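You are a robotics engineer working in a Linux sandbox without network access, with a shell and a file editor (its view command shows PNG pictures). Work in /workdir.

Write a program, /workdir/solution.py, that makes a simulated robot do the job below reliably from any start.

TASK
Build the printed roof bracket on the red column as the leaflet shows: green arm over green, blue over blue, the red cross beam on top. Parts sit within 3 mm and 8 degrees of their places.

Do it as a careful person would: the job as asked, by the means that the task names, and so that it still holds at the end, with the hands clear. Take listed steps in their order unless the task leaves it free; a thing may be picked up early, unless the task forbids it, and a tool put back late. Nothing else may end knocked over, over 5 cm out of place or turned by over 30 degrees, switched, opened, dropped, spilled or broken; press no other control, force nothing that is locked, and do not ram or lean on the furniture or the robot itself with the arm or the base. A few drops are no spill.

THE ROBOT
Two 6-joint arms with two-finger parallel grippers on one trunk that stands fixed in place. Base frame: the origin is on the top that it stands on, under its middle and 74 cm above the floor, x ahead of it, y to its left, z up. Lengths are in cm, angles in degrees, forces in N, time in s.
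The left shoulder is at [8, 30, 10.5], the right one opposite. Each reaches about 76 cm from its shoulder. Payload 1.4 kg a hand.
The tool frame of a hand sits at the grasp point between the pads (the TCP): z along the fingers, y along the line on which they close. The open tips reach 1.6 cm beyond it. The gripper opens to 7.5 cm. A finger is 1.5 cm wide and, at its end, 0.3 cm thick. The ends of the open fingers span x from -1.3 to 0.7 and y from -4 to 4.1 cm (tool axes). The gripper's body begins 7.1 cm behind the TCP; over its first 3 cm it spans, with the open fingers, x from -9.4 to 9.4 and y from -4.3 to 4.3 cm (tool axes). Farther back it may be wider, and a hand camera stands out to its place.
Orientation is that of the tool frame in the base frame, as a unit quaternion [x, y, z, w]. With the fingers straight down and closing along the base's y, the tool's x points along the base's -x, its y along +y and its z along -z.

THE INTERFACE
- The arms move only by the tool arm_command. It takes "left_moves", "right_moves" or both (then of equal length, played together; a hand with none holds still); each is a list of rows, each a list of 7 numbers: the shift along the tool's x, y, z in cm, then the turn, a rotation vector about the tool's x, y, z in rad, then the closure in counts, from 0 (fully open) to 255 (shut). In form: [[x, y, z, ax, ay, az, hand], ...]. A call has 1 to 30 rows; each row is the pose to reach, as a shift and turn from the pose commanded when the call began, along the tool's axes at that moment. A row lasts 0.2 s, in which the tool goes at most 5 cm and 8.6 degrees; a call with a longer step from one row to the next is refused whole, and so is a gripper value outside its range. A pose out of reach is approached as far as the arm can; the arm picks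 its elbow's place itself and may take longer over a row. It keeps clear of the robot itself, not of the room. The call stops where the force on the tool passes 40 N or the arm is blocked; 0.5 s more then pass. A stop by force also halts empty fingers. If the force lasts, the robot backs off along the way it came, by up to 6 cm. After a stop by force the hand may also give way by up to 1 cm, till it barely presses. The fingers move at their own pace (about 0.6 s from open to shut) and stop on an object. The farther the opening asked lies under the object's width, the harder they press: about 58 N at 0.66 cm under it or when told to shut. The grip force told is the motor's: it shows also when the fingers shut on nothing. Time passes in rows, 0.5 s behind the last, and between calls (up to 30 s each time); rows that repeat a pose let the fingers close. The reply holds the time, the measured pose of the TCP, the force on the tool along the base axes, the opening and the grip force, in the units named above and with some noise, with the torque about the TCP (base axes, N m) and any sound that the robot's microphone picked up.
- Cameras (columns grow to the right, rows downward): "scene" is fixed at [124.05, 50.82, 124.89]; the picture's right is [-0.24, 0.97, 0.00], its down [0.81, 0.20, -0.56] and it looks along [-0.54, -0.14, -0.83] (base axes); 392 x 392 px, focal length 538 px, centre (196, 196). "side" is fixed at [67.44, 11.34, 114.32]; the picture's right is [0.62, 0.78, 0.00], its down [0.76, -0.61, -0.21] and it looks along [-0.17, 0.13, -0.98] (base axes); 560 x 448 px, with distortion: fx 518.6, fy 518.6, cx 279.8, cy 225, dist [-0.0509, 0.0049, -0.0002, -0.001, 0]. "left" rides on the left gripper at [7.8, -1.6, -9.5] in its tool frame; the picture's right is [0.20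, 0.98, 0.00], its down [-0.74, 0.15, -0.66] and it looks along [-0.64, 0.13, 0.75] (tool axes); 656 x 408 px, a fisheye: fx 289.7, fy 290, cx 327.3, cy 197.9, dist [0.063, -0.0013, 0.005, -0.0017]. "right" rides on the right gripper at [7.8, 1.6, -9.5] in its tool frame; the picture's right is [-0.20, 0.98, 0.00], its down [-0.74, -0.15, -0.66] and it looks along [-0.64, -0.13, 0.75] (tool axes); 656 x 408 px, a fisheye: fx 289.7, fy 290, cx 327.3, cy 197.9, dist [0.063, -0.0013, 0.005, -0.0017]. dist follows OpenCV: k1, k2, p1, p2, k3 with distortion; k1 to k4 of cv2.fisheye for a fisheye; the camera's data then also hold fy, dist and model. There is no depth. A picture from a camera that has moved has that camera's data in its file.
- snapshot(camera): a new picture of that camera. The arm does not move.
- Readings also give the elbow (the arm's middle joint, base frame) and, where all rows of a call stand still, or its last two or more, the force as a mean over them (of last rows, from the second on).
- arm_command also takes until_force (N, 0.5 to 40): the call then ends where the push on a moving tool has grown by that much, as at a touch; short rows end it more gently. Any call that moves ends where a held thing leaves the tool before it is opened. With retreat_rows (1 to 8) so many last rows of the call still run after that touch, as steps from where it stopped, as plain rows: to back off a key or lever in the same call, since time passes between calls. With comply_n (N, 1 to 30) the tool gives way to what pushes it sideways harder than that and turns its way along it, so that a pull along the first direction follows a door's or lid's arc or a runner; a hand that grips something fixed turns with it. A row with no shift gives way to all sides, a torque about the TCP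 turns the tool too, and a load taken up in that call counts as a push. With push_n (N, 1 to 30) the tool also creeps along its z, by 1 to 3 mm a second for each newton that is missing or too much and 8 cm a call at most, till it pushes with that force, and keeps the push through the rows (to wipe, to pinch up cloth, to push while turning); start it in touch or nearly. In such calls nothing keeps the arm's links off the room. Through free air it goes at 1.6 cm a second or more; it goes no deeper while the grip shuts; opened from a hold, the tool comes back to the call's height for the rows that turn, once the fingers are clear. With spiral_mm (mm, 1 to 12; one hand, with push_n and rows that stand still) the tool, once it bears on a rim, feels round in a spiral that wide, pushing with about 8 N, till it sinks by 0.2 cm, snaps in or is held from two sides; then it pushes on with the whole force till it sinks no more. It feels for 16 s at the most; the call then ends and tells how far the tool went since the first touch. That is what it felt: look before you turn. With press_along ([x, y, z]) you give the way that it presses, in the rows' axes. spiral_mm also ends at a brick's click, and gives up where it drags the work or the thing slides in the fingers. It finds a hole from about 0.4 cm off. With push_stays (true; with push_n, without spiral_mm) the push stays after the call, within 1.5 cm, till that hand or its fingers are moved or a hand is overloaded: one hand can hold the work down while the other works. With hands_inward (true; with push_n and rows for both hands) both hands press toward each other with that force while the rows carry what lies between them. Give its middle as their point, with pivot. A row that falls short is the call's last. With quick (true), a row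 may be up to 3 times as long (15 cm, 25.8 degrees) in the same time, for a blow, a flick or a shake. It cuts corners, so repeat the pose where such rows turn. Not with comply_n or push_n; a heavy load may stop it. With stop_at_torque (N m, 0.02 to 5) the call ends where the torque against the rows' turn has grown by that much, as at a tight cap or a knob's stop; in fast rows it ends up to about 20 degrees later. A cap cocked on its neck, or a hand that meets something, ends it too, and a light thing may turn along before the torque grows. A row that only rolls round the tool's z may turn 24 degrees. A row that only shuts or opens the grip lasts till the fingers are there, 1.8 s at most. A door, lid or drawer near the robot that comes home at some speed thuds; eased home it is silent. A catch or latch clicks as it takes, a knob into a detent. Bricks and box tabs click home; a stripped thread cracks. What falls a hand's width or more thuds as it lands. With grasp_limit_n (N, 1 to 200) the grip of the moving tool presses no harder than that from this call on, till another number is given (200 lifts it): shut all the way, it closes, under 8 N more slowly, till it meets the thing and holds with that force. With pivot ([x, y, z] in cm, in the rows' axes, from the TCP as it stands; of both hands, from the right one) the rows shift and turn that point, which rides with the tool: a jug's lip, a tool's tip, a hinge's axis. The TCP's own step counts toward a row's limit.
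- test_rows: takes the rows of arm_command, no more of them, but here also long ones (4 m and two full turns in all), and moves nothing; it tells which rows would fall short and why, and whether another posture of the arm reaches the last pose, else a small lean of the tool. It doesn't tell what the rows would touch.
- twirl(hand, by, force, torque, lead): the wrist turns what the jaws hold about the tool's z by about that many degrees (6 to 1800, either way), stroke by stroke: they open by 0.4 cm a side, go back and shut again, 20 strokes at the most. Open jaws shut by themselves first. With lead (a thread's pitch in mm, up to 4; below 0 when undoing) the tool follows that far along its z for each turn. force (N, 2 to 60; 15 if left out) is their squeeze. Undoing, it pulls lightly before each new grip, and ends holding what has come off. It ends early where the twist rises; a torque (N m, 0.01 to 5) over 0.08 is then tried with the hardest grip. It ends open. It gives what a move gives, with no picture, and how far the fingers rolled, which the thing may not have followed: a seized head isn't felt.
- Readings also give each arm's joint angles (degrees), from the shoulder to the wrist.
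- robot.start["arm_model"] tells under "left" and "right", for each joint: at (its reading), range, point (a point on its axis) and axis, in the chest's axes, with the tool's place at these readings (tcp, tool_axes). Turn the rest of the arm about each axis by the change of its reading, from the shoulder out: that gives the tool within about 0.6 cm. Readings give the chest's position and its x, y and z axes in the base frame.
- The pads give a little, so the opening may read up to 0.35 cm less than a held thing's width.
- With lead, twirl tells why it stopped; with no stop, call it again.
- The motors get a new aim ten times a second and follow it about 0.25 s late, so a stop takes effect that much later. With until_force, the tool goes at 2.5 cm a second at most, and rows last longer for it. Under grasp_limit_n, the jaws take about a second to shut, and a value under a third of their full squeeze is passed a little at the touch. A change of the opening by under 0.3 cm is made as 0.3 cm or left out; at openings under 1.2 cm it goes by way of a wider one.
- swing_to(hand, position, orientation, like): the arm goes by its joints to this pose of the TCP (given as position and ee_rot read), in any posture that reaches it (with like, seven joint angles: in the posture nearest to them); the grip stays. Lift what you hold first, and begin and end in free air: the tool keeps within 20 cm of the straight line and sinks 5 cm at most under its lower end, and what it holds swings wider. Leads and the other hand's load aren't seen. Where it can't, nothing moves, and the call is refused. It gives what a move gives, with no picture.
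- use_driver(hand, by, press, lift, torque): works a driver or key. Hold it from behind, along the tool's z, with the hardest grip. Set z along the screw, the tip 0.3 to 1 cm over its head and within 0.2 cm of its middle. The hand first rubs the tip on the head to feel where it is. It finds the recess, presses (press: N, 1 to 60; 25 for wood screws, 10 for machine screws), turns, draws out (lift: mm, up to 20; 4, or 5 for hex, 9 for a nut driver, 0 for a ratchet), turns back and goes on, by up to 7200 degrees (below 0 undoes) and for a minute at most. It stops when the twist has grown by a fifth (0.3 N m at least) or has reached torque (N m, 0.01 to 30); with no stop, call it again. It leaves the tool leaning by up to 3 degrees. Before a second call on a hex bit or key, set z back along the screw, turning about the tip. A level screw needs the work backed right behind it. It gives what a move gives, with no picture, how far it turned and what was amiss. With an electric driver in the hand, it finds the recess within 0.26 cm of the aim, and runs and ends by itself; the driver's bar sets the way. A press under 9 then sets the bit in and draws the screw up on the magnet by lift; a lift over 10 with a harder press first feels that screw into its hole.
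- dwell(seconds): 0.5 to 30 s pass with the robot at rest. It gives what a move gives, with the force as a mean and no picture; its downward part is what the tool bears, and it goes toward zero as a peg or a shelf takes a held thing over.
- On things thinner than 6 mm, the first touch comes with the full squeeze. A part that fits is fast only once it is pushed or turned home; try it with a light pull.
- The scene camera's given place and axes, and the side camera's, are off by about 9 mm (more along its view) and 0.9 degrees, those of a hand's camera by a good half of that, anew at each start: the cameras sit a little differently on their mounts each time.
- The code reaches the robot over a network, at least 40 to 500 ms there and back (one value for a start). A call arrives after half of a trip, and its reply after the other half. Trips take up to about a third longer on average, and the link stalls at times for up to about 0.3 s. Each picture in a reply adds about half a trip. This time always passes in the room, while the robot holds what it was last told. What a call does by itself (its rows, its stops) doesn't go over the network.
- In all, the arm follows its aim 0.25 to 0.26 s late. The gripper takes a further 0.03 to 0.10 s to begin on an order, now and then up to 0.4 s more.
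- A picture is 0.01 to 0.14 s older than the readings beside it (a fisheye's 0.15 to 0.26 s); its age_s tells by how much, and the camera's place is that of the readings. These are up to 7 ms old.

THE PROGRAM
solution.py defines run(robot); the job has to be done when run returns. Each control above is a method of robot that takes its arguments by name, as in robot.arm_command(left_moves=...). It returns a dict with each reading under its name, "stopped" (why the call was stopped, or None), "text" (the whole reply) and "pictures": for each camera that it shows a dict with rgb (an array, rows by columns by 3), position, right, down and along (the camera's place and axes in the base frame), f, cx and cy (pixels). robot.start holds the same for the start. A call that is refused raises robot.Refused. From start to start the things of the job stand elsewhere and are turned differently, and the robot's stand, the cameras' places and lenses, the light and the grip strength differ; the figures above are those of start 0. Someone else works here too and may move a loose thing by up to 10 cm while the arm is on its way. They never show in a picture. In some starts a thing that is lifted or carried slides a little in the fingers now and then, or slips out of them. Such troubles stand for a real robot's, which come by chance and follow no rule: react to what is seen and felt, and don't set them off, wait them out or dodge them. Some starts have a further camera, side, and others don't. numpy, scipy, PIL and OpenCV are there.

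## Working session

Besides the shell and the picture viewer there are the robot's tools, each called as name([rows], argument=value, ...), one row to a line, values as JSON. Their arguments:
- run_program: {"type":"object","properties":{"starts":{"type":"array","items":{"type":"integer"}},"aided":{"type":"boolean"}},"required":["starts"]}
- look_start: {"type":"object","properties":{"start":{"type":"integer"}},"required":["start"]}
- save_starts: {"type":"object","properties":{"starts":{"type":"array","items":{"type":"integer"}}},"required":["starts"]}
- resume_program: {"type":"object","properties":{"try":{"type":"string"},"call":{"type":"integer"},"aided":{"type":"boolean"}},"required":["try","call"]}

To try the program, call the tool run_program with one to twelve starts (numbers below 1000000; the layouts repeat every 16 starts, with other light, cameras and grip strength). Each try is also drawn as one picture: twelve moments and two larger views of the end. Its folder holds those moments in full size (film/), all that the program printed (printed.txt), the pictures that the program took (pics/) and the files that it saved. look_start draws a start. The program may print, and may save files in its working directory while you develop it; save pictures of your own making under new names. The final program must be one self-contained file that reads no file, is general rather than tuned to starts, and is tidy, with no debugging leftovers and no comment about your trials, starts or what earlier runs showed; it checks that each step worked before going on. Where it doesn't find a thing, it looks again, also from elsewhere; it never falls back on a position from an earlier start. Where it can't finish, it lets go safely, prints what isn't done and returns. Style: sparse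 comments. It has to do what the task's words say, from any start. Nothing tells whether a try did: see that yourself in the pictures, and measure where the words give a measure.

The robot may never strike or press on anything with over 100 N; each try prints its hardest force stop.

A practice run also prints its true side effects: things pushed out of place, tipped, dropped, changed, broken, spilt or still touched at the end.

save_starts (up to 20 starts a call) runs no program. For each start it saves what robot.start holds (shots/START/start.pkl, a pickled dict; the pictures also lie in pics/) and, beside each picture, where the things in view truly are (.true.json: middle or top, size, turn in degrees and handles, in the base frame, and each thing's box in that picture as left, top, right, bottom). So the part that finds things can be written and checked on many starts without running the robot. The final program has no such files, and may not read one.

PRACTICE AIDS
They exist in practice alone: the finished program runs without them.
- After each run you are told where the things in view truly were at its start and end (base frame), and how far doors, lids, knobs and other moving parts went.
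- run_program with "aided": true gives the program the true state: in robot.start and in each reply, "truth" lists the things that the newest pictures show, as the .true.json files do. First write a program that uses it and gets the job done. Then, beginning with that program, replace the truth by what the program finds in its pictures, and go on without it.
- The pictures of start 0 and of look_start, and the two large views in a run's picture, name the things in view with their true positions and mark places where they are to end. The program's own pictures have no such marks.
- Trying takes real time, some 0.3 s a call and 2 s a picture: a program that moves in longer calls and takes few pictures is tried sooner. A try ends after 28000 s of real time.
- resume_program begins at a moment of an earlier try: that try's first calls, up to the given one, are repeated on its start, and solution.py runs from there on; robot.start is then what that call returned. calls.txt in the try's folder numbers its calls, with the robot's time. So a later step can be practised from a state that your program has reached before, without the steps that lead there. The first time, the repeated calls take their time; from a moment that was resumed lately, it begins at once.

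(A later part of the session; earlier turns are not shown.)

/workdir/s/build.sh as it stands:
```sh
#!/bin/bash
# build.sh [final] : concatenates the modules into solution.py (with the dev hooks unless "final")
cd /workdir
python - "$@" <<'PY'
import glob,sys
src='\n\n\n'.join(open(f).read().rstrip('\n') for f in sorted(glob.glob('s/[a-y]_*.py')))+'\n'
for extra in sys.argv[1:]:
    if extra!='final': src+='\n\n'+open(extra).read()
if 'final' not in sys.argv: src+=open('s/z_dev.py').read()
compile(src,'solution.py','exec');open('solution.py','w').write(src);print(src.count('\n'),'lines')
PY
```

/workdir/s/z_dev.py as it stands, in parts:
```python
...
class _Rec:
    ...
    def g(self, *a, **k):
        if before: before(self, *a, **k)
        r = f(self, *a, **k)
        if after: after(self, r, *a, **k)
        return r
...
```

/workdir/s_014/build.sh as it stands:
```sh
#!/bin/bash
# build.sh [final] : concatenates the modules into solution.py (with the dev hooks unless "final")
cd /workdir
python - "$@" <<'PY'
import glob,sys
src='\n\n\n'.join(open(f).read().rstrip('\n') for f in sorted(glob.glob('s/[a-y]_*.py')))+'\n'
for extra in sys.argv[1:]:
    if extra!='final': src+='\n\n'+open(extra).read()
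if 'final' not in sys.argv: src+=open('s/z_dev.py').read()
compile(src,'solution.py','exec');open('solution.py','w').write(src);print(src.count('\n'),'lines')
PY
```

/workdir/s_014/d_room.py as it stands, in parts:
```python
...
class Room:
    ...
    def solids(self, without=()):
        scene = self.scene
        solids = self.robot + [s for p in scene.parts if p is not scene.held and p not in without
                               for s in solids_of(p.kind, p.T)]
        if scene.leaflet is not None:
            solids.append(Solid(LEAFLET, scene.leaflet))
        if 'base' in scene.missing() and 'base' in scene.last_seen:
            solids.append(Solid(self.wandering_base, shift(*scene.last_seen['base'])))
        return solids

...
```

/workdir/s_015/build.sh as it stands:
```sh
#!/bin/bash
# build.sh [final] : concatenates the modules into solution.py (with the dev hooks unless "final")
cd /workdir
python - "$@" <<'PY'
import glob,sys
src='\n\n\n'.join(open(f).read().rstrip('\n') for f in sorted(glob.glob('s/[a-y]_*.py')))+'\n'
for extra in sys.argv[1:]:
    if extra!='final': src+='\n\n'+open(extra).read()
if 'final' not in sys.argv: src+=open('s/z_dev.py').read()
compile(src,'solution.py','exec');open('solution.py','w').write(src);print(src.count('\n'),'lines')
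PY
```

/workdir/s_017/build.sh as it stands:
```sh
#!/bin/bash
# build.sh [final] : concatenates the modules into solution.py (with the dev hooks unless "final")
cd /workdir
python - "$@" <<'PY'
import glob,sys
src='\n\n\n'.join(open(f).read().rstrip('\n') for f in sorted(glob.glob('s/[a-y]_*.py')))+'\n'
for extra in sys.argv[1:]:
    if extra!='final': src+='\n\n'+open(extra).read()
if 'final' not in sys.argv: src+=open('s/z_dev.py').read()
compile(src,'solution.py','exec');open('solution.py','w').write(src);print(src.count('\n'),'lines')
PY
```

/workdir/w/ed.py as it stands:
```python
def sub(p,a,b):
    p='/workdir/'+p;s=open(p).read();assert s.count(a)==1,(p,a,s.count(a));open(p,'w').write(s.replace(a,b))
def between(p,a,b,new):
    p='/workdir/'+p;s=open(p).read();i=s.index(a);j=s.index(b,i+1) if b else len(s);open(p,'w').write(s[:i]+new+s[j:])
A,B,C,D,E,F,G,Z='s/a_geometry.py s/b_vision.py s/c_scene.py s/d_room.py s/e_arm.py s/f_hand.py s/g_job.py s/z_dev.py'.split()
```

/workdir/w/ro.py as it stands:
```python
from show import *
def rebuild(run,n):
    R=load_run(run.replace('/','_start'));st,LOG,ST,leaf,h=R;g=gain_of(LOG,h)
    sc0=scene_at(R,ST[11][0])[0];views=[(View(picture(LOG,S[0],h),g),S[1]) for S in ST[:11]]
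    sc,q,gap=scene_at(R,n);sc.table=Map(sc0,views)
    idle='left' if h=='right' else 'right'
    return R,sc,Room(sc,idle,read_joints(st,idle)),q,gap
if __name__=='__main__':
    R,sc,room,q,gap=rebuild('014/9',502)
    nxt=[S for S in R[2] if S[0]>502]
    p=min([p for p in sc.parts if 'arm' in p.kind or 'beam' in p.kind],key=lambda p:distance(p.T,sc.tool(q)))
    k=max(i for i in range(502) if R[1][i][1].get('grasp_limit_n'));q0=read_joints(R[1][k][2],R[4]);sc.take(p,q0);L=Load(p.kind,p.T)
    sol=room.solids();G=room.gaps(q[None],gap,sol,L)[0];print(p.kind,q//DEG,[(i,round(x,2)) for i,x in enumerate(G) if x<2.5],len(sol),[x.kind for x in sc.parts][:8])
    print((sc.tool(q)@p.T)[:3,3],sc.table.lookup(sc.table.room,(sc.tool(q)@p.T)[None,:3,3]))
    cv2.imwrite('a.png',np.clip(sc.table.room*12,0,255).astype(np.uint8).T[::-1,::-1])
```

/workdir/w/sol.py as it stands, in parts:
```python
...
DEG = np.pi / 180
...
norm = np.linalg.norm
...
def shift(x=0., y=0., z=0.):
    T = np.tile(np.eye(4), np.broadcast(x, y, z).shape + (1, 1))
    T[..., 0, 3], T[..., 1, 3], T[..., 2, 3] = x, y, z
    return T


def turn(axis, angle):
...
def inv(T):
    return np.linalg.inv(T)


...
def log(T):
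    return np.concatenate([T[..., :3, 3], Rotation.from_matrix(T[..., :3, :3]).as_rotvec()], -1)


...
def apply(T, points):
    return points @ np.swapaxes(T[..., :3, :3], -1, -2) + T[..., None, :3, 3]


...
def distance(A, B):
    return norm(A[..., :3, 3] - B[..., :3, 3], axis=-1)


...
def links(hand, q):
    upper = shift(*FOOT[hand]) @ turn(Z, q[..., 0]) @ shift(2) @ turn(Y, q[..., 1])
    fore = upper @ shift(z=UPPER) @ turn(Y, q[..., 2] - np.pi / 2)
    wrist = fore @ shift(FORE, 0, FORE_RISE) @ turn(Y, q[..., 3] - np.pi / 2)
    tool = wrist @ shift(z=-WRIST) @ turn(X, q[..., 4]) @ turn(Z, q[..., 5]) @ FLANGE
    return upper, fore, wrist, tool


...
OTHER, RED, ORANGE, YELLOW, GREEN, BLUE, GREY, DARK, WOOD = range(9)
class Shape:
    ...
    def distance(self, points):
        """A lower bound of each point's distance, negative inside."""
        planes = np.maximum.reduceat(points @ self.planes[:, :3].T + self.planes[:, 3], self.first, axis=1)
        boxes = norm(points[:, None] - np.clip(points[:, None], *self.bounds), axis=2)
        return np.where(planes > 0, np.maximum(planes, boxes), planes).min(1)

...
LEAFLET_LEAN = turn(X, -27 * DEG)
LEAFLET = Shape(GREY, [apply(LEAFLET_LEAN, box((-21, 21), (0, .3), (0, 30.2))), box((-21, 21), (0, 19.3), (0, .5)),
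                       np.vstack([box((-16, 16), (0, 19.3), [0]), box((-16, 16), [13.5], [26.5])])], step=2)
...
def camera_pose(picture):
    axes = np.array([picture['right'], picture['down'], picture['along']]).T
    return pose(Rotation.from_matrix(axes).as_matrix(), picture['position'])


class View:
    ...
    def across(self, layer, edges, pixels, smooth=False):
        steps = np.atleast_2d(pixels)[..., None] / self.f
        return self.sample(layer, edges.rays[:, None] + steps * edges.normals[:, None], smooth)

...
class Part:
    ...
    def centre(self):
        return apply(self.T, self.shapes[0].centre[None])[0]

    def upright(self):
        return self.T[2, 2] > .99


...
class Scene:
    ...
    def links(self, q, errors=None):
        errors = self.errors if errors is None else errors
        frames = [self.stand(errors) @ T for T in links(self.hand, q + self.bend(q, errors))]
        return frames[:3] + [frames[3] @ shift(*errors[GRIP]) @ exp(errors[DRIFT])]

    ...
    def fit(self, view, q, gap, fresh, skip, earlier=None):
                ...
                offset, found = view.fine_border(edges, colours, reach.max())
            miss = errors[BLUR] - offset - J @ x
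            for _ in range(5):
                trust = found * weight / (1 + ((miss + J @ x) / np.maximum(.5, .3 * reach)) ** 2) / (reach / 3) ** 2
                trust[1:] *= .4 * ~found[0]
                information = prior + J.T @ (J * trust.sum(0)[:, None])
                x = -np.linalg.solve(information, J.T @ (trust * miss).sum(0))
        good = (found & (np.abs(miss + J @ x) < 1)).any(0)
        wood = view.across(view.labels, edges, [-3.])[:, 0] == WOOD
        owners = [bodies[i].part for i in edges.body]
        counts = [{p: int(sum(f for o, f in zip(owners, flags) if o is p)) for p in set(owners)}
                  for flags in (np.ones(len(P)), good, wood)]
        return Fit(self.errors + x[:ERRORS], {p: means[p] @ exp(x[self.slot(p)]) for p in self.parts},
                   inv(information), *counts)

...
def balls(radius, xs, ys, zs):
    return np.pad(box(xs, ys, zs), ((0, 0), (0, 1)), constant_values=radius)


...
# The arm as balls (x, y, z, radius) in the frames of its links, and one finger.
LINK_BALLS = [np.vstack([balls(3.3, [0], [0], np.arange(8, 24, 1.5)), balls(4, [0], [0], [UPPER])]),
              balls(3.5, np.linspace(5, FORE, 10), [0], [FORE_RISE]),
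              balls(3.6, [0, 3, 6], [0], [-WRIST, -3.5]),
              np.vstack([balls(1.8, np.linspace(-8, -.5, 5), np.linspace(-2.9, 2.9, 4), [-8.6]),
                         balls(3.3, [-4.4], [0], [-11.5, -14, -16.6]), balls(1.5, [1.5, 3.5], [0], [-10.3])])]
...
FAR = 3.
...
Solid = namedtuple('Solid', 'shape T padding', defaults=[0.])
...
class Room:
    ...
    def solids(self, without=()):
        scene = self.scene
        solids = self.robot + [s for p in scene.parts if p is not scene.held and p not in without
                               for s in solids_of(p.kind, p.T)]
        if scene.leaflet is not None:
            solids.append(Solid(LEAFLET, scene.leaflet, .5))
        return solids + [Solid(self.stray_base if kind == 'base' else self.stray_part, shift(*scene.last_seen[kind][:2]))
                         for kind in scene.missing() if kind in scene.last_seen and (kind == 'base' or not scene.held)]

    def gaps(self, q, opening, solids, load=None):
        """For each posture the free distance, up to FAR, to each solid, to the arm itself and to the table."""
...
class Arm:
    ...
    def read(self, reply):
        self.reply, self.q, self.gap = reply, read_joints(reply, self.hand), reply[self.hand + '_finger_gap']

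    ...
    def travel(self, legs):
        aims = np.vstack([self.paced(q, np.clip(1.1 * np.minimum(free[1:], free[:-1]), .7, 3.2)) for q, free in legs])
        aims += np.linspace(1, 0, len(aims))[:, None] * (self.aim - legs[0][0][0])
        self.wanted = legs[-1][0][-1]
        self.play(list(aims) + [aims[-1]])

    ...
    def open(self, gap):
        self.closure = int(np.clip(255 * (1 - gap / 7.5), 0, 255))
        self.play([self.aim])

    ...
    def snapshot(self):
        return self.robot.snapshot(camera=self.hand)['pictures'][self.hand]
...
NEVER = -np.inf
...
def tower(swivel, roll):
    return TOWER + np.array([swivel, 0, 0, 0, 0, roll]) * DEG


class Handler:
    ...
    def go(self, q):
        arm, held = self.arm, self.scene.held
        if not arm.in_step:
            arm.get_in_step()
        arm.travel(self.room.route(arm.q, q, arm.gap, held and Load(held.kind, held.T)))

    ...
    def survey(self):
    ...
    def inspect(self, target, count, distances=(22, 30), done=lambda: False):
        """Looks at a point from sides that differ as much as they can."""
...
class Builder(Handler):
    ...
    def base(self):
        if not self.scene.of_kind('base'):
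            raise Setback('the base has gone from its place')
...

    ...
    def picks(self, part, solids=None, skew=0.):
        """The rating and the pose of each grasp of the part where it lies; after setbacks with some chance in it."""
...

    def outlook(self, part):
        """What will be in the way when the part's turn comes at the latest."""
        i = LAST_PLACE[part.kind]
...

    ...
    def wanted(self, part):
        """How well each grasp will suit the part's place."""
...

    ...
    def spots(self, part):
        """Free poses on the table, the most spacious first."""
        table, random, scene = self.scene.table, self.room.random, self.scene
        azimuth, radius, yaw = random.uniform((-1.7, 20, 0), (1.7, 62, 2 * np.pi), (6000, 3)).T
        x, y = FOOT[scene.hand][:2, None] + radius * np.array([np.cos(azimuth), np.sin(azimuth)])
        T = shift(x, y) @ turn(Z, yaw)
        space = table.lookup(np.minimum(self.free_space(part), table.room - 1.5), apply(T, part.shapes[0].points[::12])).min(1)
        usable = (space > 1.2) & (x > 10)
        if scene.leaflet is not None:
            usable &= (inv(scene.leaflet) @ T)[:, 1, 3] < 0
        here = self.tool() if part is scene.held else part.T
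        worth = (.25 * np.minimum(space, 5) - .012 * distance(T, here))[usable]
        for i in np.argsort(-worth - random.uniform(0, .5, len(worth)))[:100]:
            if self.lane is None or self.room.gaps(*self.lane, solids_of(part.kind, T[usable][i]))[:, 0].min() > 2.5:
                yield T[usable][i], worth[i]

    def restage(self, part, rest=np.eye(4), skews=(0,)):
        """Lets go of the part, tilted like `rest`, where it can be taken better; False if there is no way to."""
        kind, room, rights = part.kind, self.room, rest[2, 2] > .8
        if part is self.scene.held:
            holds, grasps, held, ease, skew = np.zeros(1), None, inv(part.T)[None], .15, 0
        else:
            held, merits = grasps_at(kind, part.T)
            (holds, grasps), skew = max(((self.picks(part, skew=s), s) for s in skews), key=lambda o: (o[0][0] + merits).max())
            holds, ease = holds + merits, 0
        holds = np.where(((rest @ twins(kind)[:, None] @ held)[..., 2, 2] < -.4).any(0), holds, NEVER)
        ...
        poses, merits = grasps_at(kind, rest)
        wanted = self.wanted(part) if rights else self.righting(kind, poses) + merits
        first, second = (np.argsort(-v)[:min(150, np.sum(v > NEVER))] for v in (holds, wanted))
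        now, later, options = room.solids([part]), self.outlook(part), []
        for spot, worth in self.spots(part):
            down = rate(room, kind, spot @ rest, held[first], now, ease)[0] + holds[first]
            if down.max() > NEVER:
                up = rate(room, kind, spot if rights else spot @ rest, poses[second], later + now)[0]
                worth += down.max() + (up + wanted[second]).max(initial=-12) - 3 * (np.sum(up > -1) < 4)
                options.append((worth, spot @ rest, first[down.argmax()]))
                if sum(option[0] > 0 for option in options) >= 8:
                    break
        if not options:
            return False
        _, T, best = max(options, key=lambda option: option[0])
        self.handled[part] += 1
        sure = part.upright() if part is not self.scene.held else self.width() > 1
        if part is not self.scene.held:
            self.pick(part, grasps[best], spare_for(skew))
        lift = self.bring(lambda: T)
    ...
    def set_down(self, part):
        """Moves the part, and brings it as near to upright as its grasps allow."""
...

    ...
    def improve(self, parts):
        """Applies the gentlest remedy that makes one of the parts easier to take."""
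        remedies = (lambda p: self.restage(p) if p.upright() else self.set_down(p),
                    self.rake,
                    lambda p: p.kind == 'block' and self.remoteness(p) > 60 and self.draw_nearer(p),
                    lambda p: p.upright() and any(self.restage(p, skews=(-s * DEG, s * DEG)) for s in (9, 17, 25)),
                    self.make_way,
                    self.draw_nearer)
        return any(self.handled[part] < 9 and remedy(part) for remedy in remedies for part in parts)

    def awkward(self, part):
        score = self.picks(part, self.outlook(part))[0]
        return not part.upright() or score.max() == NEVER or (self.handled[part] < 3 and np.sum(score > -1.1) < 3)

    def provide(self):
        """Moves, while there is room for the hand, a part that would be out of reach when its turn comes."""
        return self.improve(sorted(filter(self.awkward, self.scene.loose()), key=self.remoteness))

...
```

```bash
cd /workdir/w; cat mv.py; cat > touch_leaf.py <<'E'
def _probe(self):
    self.survey()
    self.inspect(self.base().centre(), 3)
    robot, arm, sc = self.arm.robot, self.arm, self.scene
    def leaf():
        r = robot.snapshot(camera='scene')
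        t = [x for x in r['truth'] if x['name'] == 'leaflet'] if isinstance(r['truth'], list) else [x for x in r['truth']['things'] if x['name'] == 'leaflet']
        return shift(*t[0]['centre'][:2]) @ turn(Z, t[0]['yaw'] * DEG)
    L0, B0 = leaf(), sc.leaflet
    sign = 1 if arm.hand == 'left' else -1
    for j2, j3 in ((70, 14 + 10), (55, 35), (40, 50), (25, 60)):
        q = np.array([-14 * sign, j2, j3, 10, 0, 0]) * DEG
        arm.travel([(np.linspace(arm.q, tower(-14 * sign, 0), 40), np.full(40, FAR))]) if j2 < 70 else self.go(tower(-14 * sign, 0))
        arm.travel([(np.linspace(arm.q, q, 40), np.full(40, FAR))])
        L = leaf()
        sc.leaflet = L @ inv(L0) @ B0
        last = None
        for j1 in range(-12, 70, 2):
            q2 = q.copy(); q2[0] = j1 * DEG * sign
            if self.room.gaps(q2[None], 7.5, [Solid(LEAFLET, sc.leaflet)])[0, 0] > 1.8:
                continue
            arm.travel([(np.linspace(arm.wanted, q2, 10), np.full(10, 1.))])
            gap = self.room.gaps(arm.q[None], 7.5, [Solid(LEAFLET, sc.leaflet)])[0, 0]
            d = log(inv(L) @ leaf())
            if norm(d[:3]) > .05 or abs(d[5]) > .2 * DEG:
                F = sc.links(arm.q[None]); g = [(LEAFLET.distance(apply(inv(sc.leaflet) @ f[0], b[:, :3])) - b[:, 3]) for f, b in zip(F, LINK_BALLS)]
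                print(j2, 'contact at', j1, 'gap %.2f before %s' % (gap, last), d[[0, 1]], round(d[5] / DEG, 1), [(int(x.argmin()), round(x.min(), 1)) for x in g[:2]])
                break
            last = round(gap, 2)
    arm.travel([(np.linspace(arm.q, tower(-14 * sign, 0), 40), np.full(40, FAR))])
Builder.build = _probe
E
cd ..; s/build.sh w/touch_leaf.py
```

```text
# mv.py run/start [names] : when things truly moved (aided runs)
from show import *
names=sys.argv[2].split(',') if len(sys.argv)>2 else ['leaflet','column base']
for run in sys.argv[1].split(','):
    R=load_run(run.replace('/','_start'));last={}
    for n,l in enumerate(R[1]):
        if l[0]=='snapshot' and isinstance(l[2],dict):
            for x in l[2].get('truth') or []:
                if x['name'] in names:
                    v=np.r_[x['centre'],x['yaw']];o=last.get(x['name'])
                    if o is not None and (np.abs(v-o[1])>(.06,.06,.06,.7)).any(): print(run,x['name'],'between',o[0],n+1,o[1],v-o[1])
                    if o is None or (np.abs(v-o[1])>(.06,.06,.06,.7)).any(): last[x['name']]=[n+1,v]
                    else: o[0]=n+1
2460 lines
```

run_program(starts=[25,30], aided=true)

```text
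start 25: the program ran to its end; ended at 72 s after 34 calls; force stops 0; side effects: none; picture: runs/020_start25/film.png
truly, at the start (base frame, cm): column base middle [48.1, 30.7, 4.1], turned 40.0 degrees; cap block middle [15.2, 6.0, 1.5], turned 108.0 degrees; short green arm middle [28.8, 31.0, 1.6], turned -130.0 degrees; short blue arm middle [16.2, 22.0, 1.6], turned -147.0 degrees; bearing block middle [50.5, 5.6, 1.1], turned -130.0 degrees; bearing block middle [26.7, -3.6, 1.1], turned -51.0 degrees; bearing block middle [43.9, -1.5, 1.1], turned -61.0 degrees; bearing block middle [37.4, -3.1, 1.1], turned -180.0 degrees; long green arm middle [25.8, 19.4, 1.6], turned 45.0 degrees; long blue arm middle [32.1, 9.8, 1.6], turned -171.0 degrees; bearing block middle [55.2, 19.6, 1.1], turned 9.0 degrees; bearing block middle [43.0, 15.8, 1.1], turned -132.0 degrees; bearing block middle [69.9, 25.9, 1.1], turned -162.0 degrees; bearing block middle [81.0, 38.5, 1.1], turned -174.0 degrees; cross beam middle [63.4, 50.3, 1.0], turned -28.0 degrees; leaflet middle [28.6, 54.3, 13.3], turned 50.0 degrees
truly, at the end (base frame, cm): column base middle [48.1, 30.7, 4.1], turned 40.0 degrees; cap block middle [15.2, 6.0, 1.5], turned 108.0 degrees; short green arm middle [28.8, 31.0, 1.6], turned -130.0 degrees; short blue arm middle [16.2, 22.0, 1.6], turned -147.0 degrees; bearing block middle [50.5, 5.6, 1.1], turned -130.0 degrees; bearing block middle [26.7, -3.6, 1.1], turned -51.0 degrees; bearing block middle [43.9, -1.5, 1.1], turned -61.0 degrees; bearing block middle [37.4, -3.1, 1.1], turned -180.0 degrees; long green arm middle [25.8, 19.4, 1.6], turned 45.0 degrees; long blue arm middle [32.1, 9.8, 1.6], turned -171.0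 degrees; bearing block middle [55.2, 19.6, 1.1], turned 9.0 degrees; bearing block middle [43.0, 15.8, 1.1], turned -132.0 degrees; bearing block middle [69.9, 25.9, 1.1], turned -162.0 degrees; bearing block middle [81.0, 38.5, 1.1], turned -174.0 degrees; cross beam middle [63.4, 50.3, 1.0], turned -28.0 degrees
all last):
  File "solution.py", line 2453, in run
    _run(_Rec(robot))
    ~~~~^^^^^^^^^^^^^
  File "solution.py", line 2343, in run
    builder.build()
    ~~~~~~~~~~~~~^^
  File "solution.py", line 2364, in _probe
    L = leaf()
  File "solution.py", line 2357, in leaf
    return shift(*t[0]['centre'][:2]) @ turn(Z, t[0]['yaw'] * DEG)
                  ~^^^
IndexError: list index out of range

calls 34 looks 14 sim 72 cpu 13 real 76

start 30: the program ran to its end; ended at 72 s after 34 calls; force stops 0; side effects: none; picture: runs/020_start30/film.png
truly, at the start (base frame, cm): column base middle [45.6, 26.9, 4.1], turned 48.0 degrees; cap block middle [15.6, -4.4, 1.5], turned 103.0 degrees; short green arm middle [30.7, 13.3, 1.6], turned -152.0 degrees; short blue arm middle [46.5, 7.8, 1.6], turned 141.0 degrees; bearing block middle [34.8, 3.3, 1.1], turned -132.0 degrees; bearing block middle [19.4, 3.8, 1.1], turned -112.0 degrees; bearing block middle [37.3, -3.3, 1.1], turned 152.0 degrees; bearing block middle [56.5, 8.1, 1.1], turned -75.0 degrees; long green arm middle [23.1, 23.5, 1.6], turned 50.0 degrees; long blue arm middle [25.6, 19.5, 1.6], turned 45.0 degrees; bearing block middle [67.9, 25.0, 1.1], turned 163.0 degrees; bearing block middle [65.4, 18.9, 1.1], turned -26.0 degrees; bearing block middle [52.0, 15.4, 1.1], turned 73.0 degrees; bearing block middle [79.5, 36.6, 1.1], turned -41.0 degrees; cross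 beam middle [60.3, 44.6, 1.0], turned 91.0 degrees; leaflet middle [31.1, 53.5, 13.3], turned 46.0 degrees
truly, at the end (base frame, cm): column base middle [45.6, 26.9, 4.1], turned 48.0 degrees; cap block middle [15.6, -4.4, 1.5], turned 103.0 degrees; short green arm middle [30.7, 13.3, 1.6], turned -152.0 degrees; short blue arm middle [46.5, 7.8, 1.6], turned 141.0 degrees; bearing block middle [34.8, 3.3, 1.1], turned -132.0 degrees; bearing block middle [19.4, 3.8, 1.1], turned -112.0 degrees; bearing block middle [37.3, -3.3, 1.1], turned 152.0 degrees; bearing block middle [56.5, 8.1, 1.1], turned -75.0 degrees; long green arm middle [23.1, 23.5, 1.6], turned 50.0 degrees; long blue arm middle [25.6, 19.5, 1.6], turned 45.0 degrees; bearing block middle [67.9, 25.0, 1.1], turned 163.0 degrees; bearing block middle [65.4, 18.9, 1.1], turned -26.0 degrees; bearing block middle [52.0, 15.4, 1.1], turned 73.0 degrees; bearing block middle [79.5, 36.6, 1.1], turned -41.0 degrees; cross beam middle [60.3, 44.6, 1.0], turned 91.0 degrees
all last):
  File "solution.py", line 2453, in run
    _run(_Rec(robot))
    ~~~~^^^^^^^^^^^^^
  File "solution.py", line 2343, in run
    builder.build()
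    ~~~~~~~~~~~~~^^
  File "solution.py", line 2364, in _probe
    L = leaf()
  File "solution.py", line 2357, in leaf
    return shift(*t[0]['centre'][:2]) @ turn(Z, t[0]['yaw'] * DEG)
                  ~^^^
IndexError: list index out of range

calls 34 looks 14 sim 72 cpu 15 real 77
```

```bash
cd /workdir/w; ls ../runs/020_start25/pics | tail -4; ls ../shots/25/pics ../shots/9/pics ../shots/14/pics ../shots/30/pics ../shots/8/pics| grep png | tr '\n' ' '; python - <<'E'
import cv2,glob,numpy as np
f=sorted(glob.glob('/workdir/runs/020_start25/pics/*scene.png'))[-2:]
ims=[cv2.resize(cv2.imread(x),None,fx=1.6,fy=1.6,interpolation=cv2.INTER_CUBIC) for x in f];cv2.imwrite('a.png',np.hstack(ims))
E
```

```text
039_scene.json
039_scene.png
043_scene.json
043_scene.png
000_left.png 000_right.png 000_scene.png 000_side.png 000_left.png 000_right.png 000_scene.png 000_side.png 000_left.png 000_right.png 000_scene.png 000_side.png 000_left.png 000_right.png 000_scene.png 000_side.png 000_left.png 000_right.png 000_scene.png 000_side.png 
```

View /workdir/w/a.png

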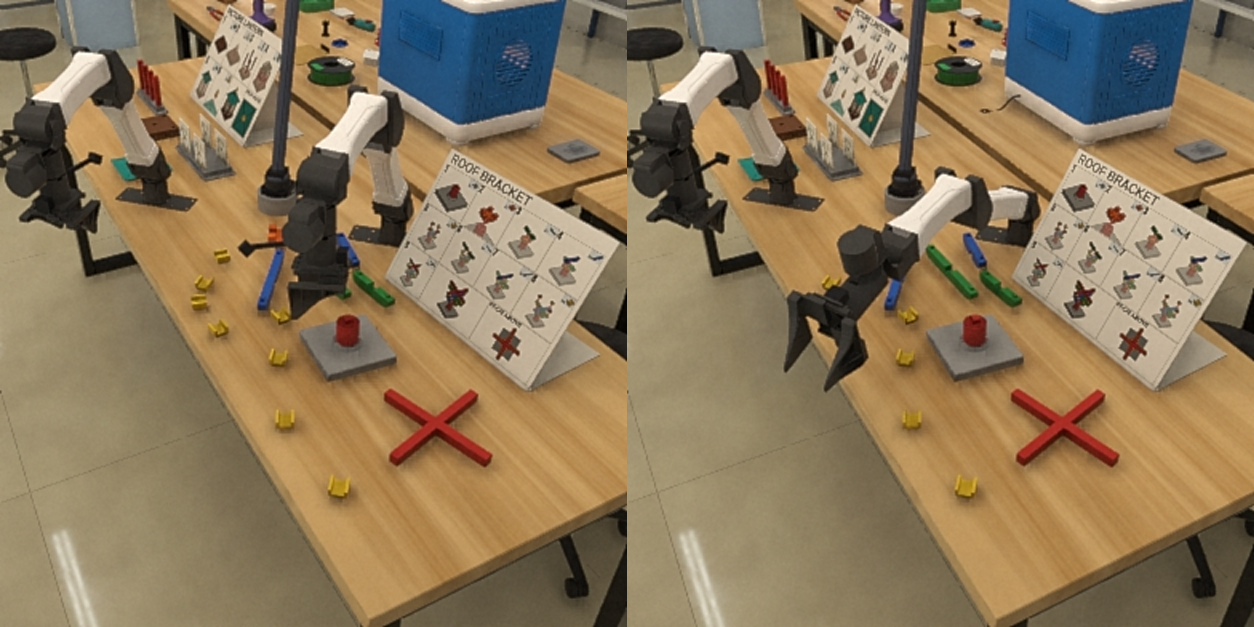

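```bash
cd /workdir/w; grep -l leaflet ../shots/{25,30,24,9}/pics/*.true.json; python - <<'E'
import json
for x in json.load(open('/workdir/shots/25/pics/000_side.true.json'))['things']:
    if x['name']=='leaflet': print(x)
E
sed -i "s/robot.snapshot(camera='scene')/robot.snapshot(camera='side')/" touch_leaf.py; cd ..; s/build.sh w/touch_leaf.py
```

```text
../shots/25/pics/000_left.true.json
../shots/25/pics/000_right.true.json
../shots/25/pics/000_scene.true.json
../shots/25/pics/000_side.true.json
../shots/30/pics/000_left.true.json
../shots/30/pics/000_right.true.json
../shots/30/pics/000_scene.true.json
../shots/30/pics/000_side.true.json
../shots/24/pics/000_left.true.json
../shots/24/pics/000_right.true.json
../shots/24/pics/000_scene.true.json
../shots/24/pics/000_side.true.json
../shots/9/pics/000_left.true.json
../shots/9/pics/000_right.true.json
../shots/9/pics/000_scene.true.json
../shots/9/pics/000_side.true.json
{'name': 'leaflet', 'centre': [28.6, 54.3, 13.3], 'size': [42.0, 19.3, 26.5], 'yaw': 50.0, 'tilt': 0, 'foot_top_z': [0.0, 26.5], 'box': [215, 7, 409, 134]}
2460 lines
```

```bash
cd /workdir/w; python - <<'E'
s=open('touch_leaf.py').read()
i=s.index("        r = robot.snapshot");j=s.index("    L0, B0")
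s=s[:i]+"""        for cam in ('side', 'right', 'left', 'scene'):
            t = [x for x in robot.snapshot(camera=cam)['truth'] if x['name'] == 'leaflet']
            if t:
                return shift(*t[0]['centre'][:2]) @ turn(Z, t[0]['yaw'] * DEG)
"""+s[j:]
open('touch_leaf.py','w').write(s)
E
cd ..; s/build.sh w/touch_leaf.py
```

```text
2461 lines
```

run_program(starts=[25], aided=true)

```text
start 25: the program ran to its end; ended at 78 s after 38 calls; force stops 0; side effects: none; picture: runs/021_start25/film.png
truly, at the start (base frame, cm): column base middle [48.1, 30.7, 4.1], turned 40.0 degrees; cap block middle [15.2, 6.0, 1.5], turned 108.0 degrees; short green arm middle [28.8, 31.0, 1.6], turned -130.0 degrees; short blue arm middle [16.2, 22.0, 1.6], turned -147.0 degrees; bearing block middle [50.5, 5.6, 1.1], turned -130.0 degrees; bearing block middle [26.7, -3.6, 1.1], turned -51.0 degrees; bearing block middle [43.9, -1.5, 1.1], turned -61.0 degrees; bearing block middle [37.4, -3.1, 1.1], turned -180.0 degrees; long green arm middle [25.8, 19.4, 1.6], turned 45.0 degrees; long blue arm middle [32.1, 9.8, 1.6], turned -171.0 degrees; bearing block middle [55.2, 19.6, 1.1], turned 9.0 degrees; bearing block middle [43.0, 15.8, 1.1], turned -132.0 degrees; bearing block middle [69.9, 25.9, 1.1], turned -162.0 degrees; bearing block middle [81.0, 38.5, 1.1], turned -174.0 degrees; cross beam middle [63.4, 50.3, 1.0], turned -28.0 degrees; leaflet middle [28.6, 54.3, 13.3], turned 50.0 degrees
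truly, at the end (base frame, cm): column base middle [48.1, 30.7, 4.1], turned 40.0 degrees; cap block middle [15.2, 6.0, 1.5], turned 108.0 degrees; short green arm middle [28.8, 31.0, 1.6], turned -130.0 degrees; short blue arm middle [16.2, 22.0, 1.6], turned -147.0 degrees; bearing block middle [50.5, 5.6, 1.1], turned -130.0 degrees; bearing block middle [26.7, -3.6, 1.1], turned -51.0 degrees; bearing block middle [43.9, -1.5, 1.1], turned -61.0 degrees; bearing block middle [37.4, -3.1, 1.1], turned -180.0 degrees; long green arm middle [25.8, 19.4, 1.6], turned 45.0 degrees; long blue arm middle [32.1, 9.8, 1.6], turned -171.0 degrees; bearing block middle [55.2, 19.6, 1.1], turned 9.0 degrees; bearing block middle [43.0, 15.8, 1.1], turned -132.0 degrees; bearing block middle [69.9, 25.9, 1.1], turned -162.0 degrees; bearing block middle [81.0, 38.5, 1.1], turned -174.0 degrees; cross beam middle [63.4, 50.3, 1.0], turned -28.0 degrees; leaflet middle [28.6, 54.3, 13.3], turned 50.0 degrees
giving up: matmul: Input operand 0 does not have enough dimensions (has 0, gufunc core with signature (n?,k),(k,m?)->(n?,m?) requires 1)
not built in: cap, short green arm, short blue arm, block, block, block, block, long green arm, long blue arm, block, block, block, block, cross beam
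calls 38 looks 14 sim 78 cpu 15 real 83
```

```bash
cd /workdir/w; cat > touch_leaf.py <<'E'
def _probe(self):
    self.survey()
    self.inspect(self.base().centre(), 3)
    robot, arm, sc = self.arm.robot, self.arm, self.scene
    def patch():
        p = robot.snapshot(camera='scene')['pictures']['scene']
        P = apply(inv(camera_pose(p)) @ sc.leaflet @ LEAFLET_LEAN, np.array([[-3., 0, 20]]))[0]
        x, y = (P[:2] / P[2] * p['f'] + (p['cx'], p['cy'])).astype(int)
        return p['rgb'][y - 24:y + 24, x - 24:x + 24].mean(2).astype(np.float32)
    self.go(tower(-14, 0))
    for j2, j3 in ((55, 35), (70, 24), (35, 50)):
        q = np.array([-14, j2, j3, 10, 0, 0]) * DEG
        arm.travel([(np.linspace(arm.q, q, 40), np.full(40, FAR))])
        L, out = patch(), []
        for j1 in range(-12, 70, 3):
            q2 = q.copy(); q2[0] = j1 * DEG
            if self.room.gaps(q2[None], 7.5, [Solid(LEAFLET, sc.leaflet)])[0, 0] > 1.2:
                continue
            arm.travel([(np.linspace(arm.wanted, q2, 10), np.full(10, 1.))])
            gap = self.room.gaps(arm.q[None], 7.5, [Solid(LEAFLET, sc.leaflet)])[0, 0]
            d = norm(cv2.phaseCorrelate(L.copy(), patch(), cv2.createHanningWindow((48, 48), cv2.CV_32F))[0])
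            out.append('%d:%.1f/%.2f' % (j1, gap, d))
            if d > .3 or gap < -3:
                F = sc.links(arm.q[None]); g = [(LEAFLET.distance(apply(inv(sc.leaflet) @ f[0], b[:, :3])) - b[:, 3]) for f, b in zip(F, LINK_BALLS)]
                print(j2, *out[-5:], [(int(x.argmin()), round(float(x.min()), 1)) for x in g[:2]])
                break
        arm.travel([(np.linspace(arm.q, q, 40), np.full(40, FAR))])
        arm.travel([(np.linspace(arm.q, tower(-14, 0), 40), np.full(40, FAR))])
Builder.build = _probe
Builder.report = lambda s: None
E
cd ..; s/build.sh w/touch_leaf.py
```

```text
2459 lines
```

run_program(starts=[25,30], aided=true)

```text
start 25: the program ran to its end; ended at 154 s after 77 calls; force stops 0; side effects: none; picture: runs/022_start25/film.png
truly, at the start (base frame, cm): column base middle [48.1, 30.7, 4.1], turned 40.0 degrees; cap block middle [15.2, 6.0, 1.5], turned 108.0 degrees; short green arm middle [28.8, 31.0, 1.6], turned -130.0 degrees; short blue arm middle [16.2, 22.0, 1.6], turned -147.0 degrees; bearing block middle [50.5, 5.6, 1.1], turned -130.0 degrees; bearing block middle [26.7, -3.6, 1.1], turned -51.0 degrees; bearing block middle [43.9, -1.5, 1.1], turned -61.0 degrees; bearing block middle [37.4, -3.1, 1.1], turned -180.0 degrees; long green arm middle [25.8, 19.4, 1.6], turned 45.0 degrees; long blue arm middle [32.1, 9.8, 1.6], turned -171.0 degrees; bearing block middle [55.2, 19.6, 1.1], turned 9.0 degrees; bearing block middle [43.0, 15.8, 1.1], turned -132.0 degrees; bearing block middle [69.9, 25.9, 1.1], turned -162.0 degrees; bearing block middle [81.0, 38.5, 1.1], turned -174.0 degrees; cross beam middle [63.4, 50.3, 1.0], turned -28.0 degrees; leaflet middle [28.6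, 54.3, 13.3], turned 50.0 degrees
truly, at the end (base frame, cm): column base middle [52.5, 33.4, 4.1], turned 42.0 degrees; cap block middle [15.2, 6.0, 1.5], turned 108.0 degrees; short green arm middle [28.8, 31.0, 1.6], turned -130.0 degrees; short blue arm middle [16.2, 22.0, 1.6], turned -147.0 degrees; bearing block middle [50.5, 5.6, 1.1], turned -130.0 degrees; bearing block middle [26.7, -3.6, 1.1], turned -51.0 degrees; bearing block middle [43.9, -1.5, 1.1], turned -61.0 degrees; bearing block middle [37.4, -3.1, 1.1], turned -180.0 degrees; long green arm middle [25.8, 19.4, 1.6], turned 45.0 degrees; long blue arm middle [32.1, 9.8, 1.6], turned -171.0 degrees; bearing block middle [55.2, 19.6, 1.1], turned 9.0 degrees; bearing block middle [43.0, 15.8, 1.1], turned -132.0 degrees; bearing block middle [69.9, 25.9, 1.1], turned -162.0 degrees; bearing block middle [81.0, 38.5, 1.1], turned -174.0 degrees; cross beam middle [63.4, 50.3, 1.0], turned -28.0 degrees; leaflet middle [28.5, 54.8, 13.3], turned 49.0 degrees
55 9:0.5/0.02 12:0.1/0.01 15:-0.3/0.03 18:-0.8/0.08 21:-1.1/0.77 [(2, -1.1), (0, 12.5)]
70 9:0.1/0.03 12:-0.3/0.03 15:-0.8/0.02 18:-1.3/0.14 21:-1.8/1.59 [(2, -1.8), (0, 11.0)]
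35 15:1.0/0.07 18:0.7/0.07 21:0.5/0.32 [(3, 0.5), (0, 12.8)]
calls 77 looks 14 sim 154 cpu 17 real 150

start 30: the program ran to its end; ended at 140 s after 67 calls; force stops 0; side effects: none; picture: runs/022_start30/film.png
truly, at the start (base frame, cm): column base middle [45.6, 26.9, 4.1], turned 48.0 degrees; cap block middle [15.6, -4.4, 1.5], turned 103.0 degrees; short green arm middle [30.7, 13.3, 1.6], turned -152.0 degrees; short blue arm middle [46.5, 7.8, 1.6], turned 141.0 degrees; bearing block middle [34.8, 3.3, 1.1], turned -132.0 degrees; bearing block middle [19.4, 3.8, 1.1], turned -112.0 degrees; bearing block middle [37.3, -3.3, 1.1], turned 152.0 degrees; bearing block middle [56.5, 8.1, 1.1], turned -75.0 degrees; long green arm middle [23.1, 23.5, 1.6], turned 50.0 degrees; long blue arm middle [25.6, 19.5, 1.6], turned 45.0 degrees; bearing block middle [67.9, 25.0, 1.1], turned 163.0 degrees; bearing block middle [65.4, 18.9, 1.1], turned -26.0 degrees; bearing block middle [52.0, 15.4, 1.1], turned 73.0 degrees; bearing block middle [79.5, 36.6, 1.1], turned -41.0 degrees; cross beam middle [60.3, 44.6, 1.0], turned 91.0 degrees; leaflet middle [31.1, 53.5, 13.3], turned 46.0 degrees
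truly, at the end (base frame, cm): column base middle [45.6, 26.9, 4.1], turned 48.0 degrees; cap block middle [15.6, -4.4, 1.5], turned 103.0 degrees; short green arm middle [30.7, 13.3, 1.6], turned -152.0 degrees; short blue arm middle [46.5, 7.8, 1.6], turned 141.0 degrees; bearing block middle [34.8, 3.3, 1.1], turned -132.0 degrees; bearing block middle [19.4, 3.8, 1.1], turned -112.0 degrees; bearing block middle [37.3, -3.3, 1.1], turned 152.0 degrees; bearing block middle [56.5, 8.1, 1.1], turned -75.0 degrees; long green arm middle [23.1, 23.5, 1.6], turned 50.0 degrees; long blue arm middle [25.6, 19.5, 1.6], turned 45.0 degrees; bearing block middle [67.9, 25.0, 1.1], turned 163.0 degrees; bearing block middle [65.4, 18.9, 1.1], turned -26.0 degrees; bearing block middle [52.0, 15.4, 1.1], turned 73.0 degrees; bearing block middle [79.5, 36.6, 1.1], turned -41.0 degrees; cross beam middle [60.3, 44.6, 1.0], turned 91.0 degrees; leaflet middle [31.0, 53.7, 13.3], turned 45.0 degrees
55 9:0.9/0.18 12:0.5/0.13 15:-0.0/0.35 [(3, -0.0), (0, 13.3)]
70 6:0.1/0.02 9:-0.1/0.02 12:-0.6/0.00 15:-0.9/0.02 18:-1.1/0.87 [(2, -1.1), (0, 10.9)]
35 15:1.0/17.02 [(4, 1.0), (0, 13.4)]
calls 67 looks 14 sim 140 cpu 16 real 136
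```

```bash
cd /workdir/w; export OMP_NUM_THREADS=1; cat > e1.py <<'E'
from ed import *
sub(D,"balls(3.3, [0], [0], np.arange(8, 24, 1.5))","balls(2.9, [0], [0], np.arange(8, 24, 1.5))")
sub(D,"Solid(LEAFLET, scene.leaflet, .5)","Solid(LEAFLET, scene.leaflet)")
sub(C,"view.across(view.labels, edges, [-3.])[:, 0] == WOOD","view.across(view.labels, edges, -np.maximum(3, .6 * view.f / edges.depths)[:, None])[:, 0] == WOOD")
sub(G,"""        for i in np.argsort(-worth - random.uniform(0, .5, len(worth)))[:100]:
""","""        order = np.argsort(-worth - random.uniform(0, .5, len(worth)))
        for i in np.r_[order[:60], random.permutation(order[60:])[:200]]:
""")
sub(G,'''        """Free poses on the table, the most spacious first."""''','''        """Free poses on the table, some spacious ones first."""''')
sub(G,"""                worth += down.max() + (up + wanted[second]).max(initial=-12) - 3 * (np.sum(up > -1) < 4)
                options.append((worth, spot @ rest, first[down.argmax()]))
""","""                worth += down.max() + (up + wanted[second]).max(initial=-12) - 3 * (np.sum(up > -1) < 4)
                if np.sum(up > -1.1) >= least:
                    options.append((worth, spot @ rest, first[down.argmax()]))
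""")
sub(G,'''    def restage(self, part, rest=np.eye(4), skews=(0,)):
        """Lets go of the part, tilted like `rest`, where it can be taken better; False if there is no way to."""''',
'''    def restage(self, part, rest=np.eye(4), skews=(0,), least=0):
        """Lets go of the part, tilted like `rest`, where it offers at least so many good grasps; False if there is no way to."""''')
sub(G,"lambda p: self.restage(p) if p.upright() else self.set_down(p),","lambda p: self.restage(p, least=self.prospects(p)[1] + 1) if p.upright() else self.set_down(p),")
between(G,"    def awkward(self, part):","    def provide(self","""    def prospects(self, part):
        \"\"\"How many grasps, and how many good ones, the part will offer when its turn comes.\"\"\"
        score = self.picks(part, self.outlook(part))[0]
        return np.sum(score > NEVER), np.sum(score > -1.1)

    def awkward(self, part):
        possible, good = self.prospects(part)
        return not part.upright() or not possible or (self.handled[part] < 3 and good < 3)

""")
E
python e1.py; (timeout 500 python u5.py 019/30 290 | cut -c1-220 > o1.txt;timeout 500 python u5.py 019/18 224 | grep -v "^    " | cut -c1-220 >> o1.txt ) & sleep 2; timeout 500 python u5.py 019/25 184 | cut -c1-220; wait; cat o1.txt
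```

```text
[36.2  47.13] 48.5 [35.99 48.1 ]
    76/6 56 {84: 3, 99: 2, 106: 2}
    76/8 56 {112: 3, 292: 3, 299: 3}
    75/10 56 {282: 6, 305: 3}
course cross beam 59/18 56 [22, 30, 38, 45] 76/6 [] t3
    76/6 52 {91: 2, 99: 2}
course long green arm 23/-29 52 [0, 8, 15, 22, 30, 38] 76/6 [] t1
    76/6 56 {99: 2, 106: 2}
course long blue arm 33/-38 56 [0, 8, 15, 22, 30, 38, 45] 76/6 [] t1
['CB*']
[37.38 46.01] 44.00000000000001 [35.99 48.1 ]
[]
[36.01 54.95] 51.00000000000001 [35.99 48.1 ]
course cross beam 56/21 80 [15, 22, 30, 38, 45] 69/11 ['64/3', '57/-0'] t5
course cross beam 60/21 68 [15, 22, 30, 38, 45] 76/11 ['75/20', '72/29', '61/34', '60/30', '57/29'] t14
course cross beam 61/13 44 [30, 38, 45] 72/29 ['61/34', '58/35'] t7
['B*', 'CB', 'SW69>64/12', 'SW64>56/9', 'B*', 'CB', 'SW76>75/13', 'SW75>72/13', 'CB', 'SW72>61/13', 'SW61>59/3', 'B*']
```

```bash
cd /workdir/w; export OMP_NUM_THREADS=1; grep -n "^def exp" -A14 ../s/a_geometry.py; grep -n "^def log" -A6 ../s/a_geometry.py; cat ../s/e_arm.py
```

```text
71:def exp(twist):
72-    return pose(Rotation.from_rotvec(twist[..., 3:]).as_matrix(), twist[..., :3].T)
73-
74-
75-def log(T):
76-    return np.concatenate([T[..., :3, 3], Rotation.from_matrix(T[..., :3, :3]).as_rotvec()], -1)
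77-
78-
79-def adjoint(T):
80-    R = T[:3, :3]
81-    return np.block([[R, np.cross(T[:3, 3], R.T).T], [np.zeros((3, 3)), R]])
82-
83-
84-def apply(T, points):
85-    return points @ np.swapaxes(T[..., :3, :3], -1, -2) + T[..., None, :3, 3]
75:def log(T):
76-    return np.concatenate([T[..., :3, 3], Rotation.from_matrix(T[..., :3, :3]).as_rotvec()], -1)
77-
78-
79-def adjoint(T):
80-    R = T[:3, :3]
81-    return np.block([[R, np.cross(T[:3, 3], R.T).T], [np.zeros((3, 3)), R]])
# ---------------------------------------------------------------- moving

class Arm:
    """Moves one arm so that its readings follow given postures."""

    def __init__(self, robot, hand):
        self.robot, self.hand, self.closure = robot, hand, 0
        self.read(robot.start)
        self.lose_track()

    def read(self, reply):
        self.reply, self.q, self.gap = reply, read_joints(reply, self.hand), reply[self.hand + '_finger_gap']

    def lose_track(self):
        self.aim, self.wanted, self.in_step = self.q, self.q, False

    def get_in_step(self):
        """Rows count from the commanded pose, which only an absolute move makes known again."""
        T = links(self.hand, self.aim)[3]
        try:
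            self.read(self.robot.swing_to(hand=self.hand, position=T[:3, 3].tolist(),
                                          orientation=Rotation.from_matrix(T[:3, :3]).as_quat().tolist(),
                                          like=list(self.reply[self.hand + '_joint angles'])))
            self.in_step = True
        except self.robot.Refused:
            pass

    def play(self, aims, **options):
        for first in range(0, len(aims), 30):
            chunk = np.array(aims[first:first + 30])
            rows = log(inv(links(self.hand, self.aim)[3]) @ links(self.hand, chunk)[3]).tolist()
            try:
                self.read(self.robot.arm_command(**{self.hand + '_moves': [r + [self.closure] for r in rows]}, **options))
            except self.robot.Refused as refusal:
                self.lose_track()
                raise Setback(str(refusal))
            self.aim = chunk[-1]
            short = [key for key in self.reply if 'out of reach' in key]
            if self.reply['stopped'] or short:
                self.lose_track()
                raise Setback(self.reply['stopped'] or short[0])

    def paced(self, postures, pace):
        """The path in rows of `pace` cm, shorter ones near its ends."""
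        tools = links(self.hand, postures)[3]
        steps = log(inv(tools[:-1]) @ tools[1:])
        lengths = np.maximum(norm(steps[:, :3], axis=1), 27 * norm(steps[:, 3:], axis=1))
        rows = np.r_[0, np.cumsum(lengths / pace + 1e-9)]
        count = int(np.ceil(rows[-1])) + 2
        speed = np.minimum(np.minimum(np.arange(count) + 1, count - np.arange(count)), 2.5)
        at = np.cumsum(speed) / speed.sum() * rows[-1]
        return np.stack([np.interp(at, rows, joint) for joint in postures.T], 1)

    def travel(self, legs):
        aims = np.vstack([self.paced(q, np.clip(1.1 * np.minimum(free[1:], free[:-1]), .7, 3.2)) for q, free in legs])
        aims += np.linspace(1, 0, len(aims))[:, None] * (self.aim - legs[0][0][0])
        self.wanted = legs[-1][0][-1]
        self.play(list(aims) + [aims[-1]])

    def glide(self, postures, pace, gain=0.):
        """Goes along, making up for `gain` times the error that the last move left."""
        offset = self.aim - self.wanted + gain * (self.wanted - self.q)
        aims = self.paced(postures, pace) + offset
        self.wanted = postures[-1]
        self.play(aims)

    def nudge(self, goal):
        self.wanted = goal
        self.play([self.aim + np.clip(.8 * (goal - self.q), -3 * DEG, 3 * DEG)] * 2)

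    def shake(self, postures):
        self.play(postures + self.aim - self.wanted)

    def open(self, gap):
        self.closure = int(np.clip(255 * (1 - gap / 7.5), 0, 255))
        self.play([self.aim])

    def shut(self):
        self.closure = 255
        self.play([self.aim], grasp_limit_n=40)

    def snapshot(self):
        return self.robot.snapshot(camera=self.hand)['pictures'][self.hand]
```

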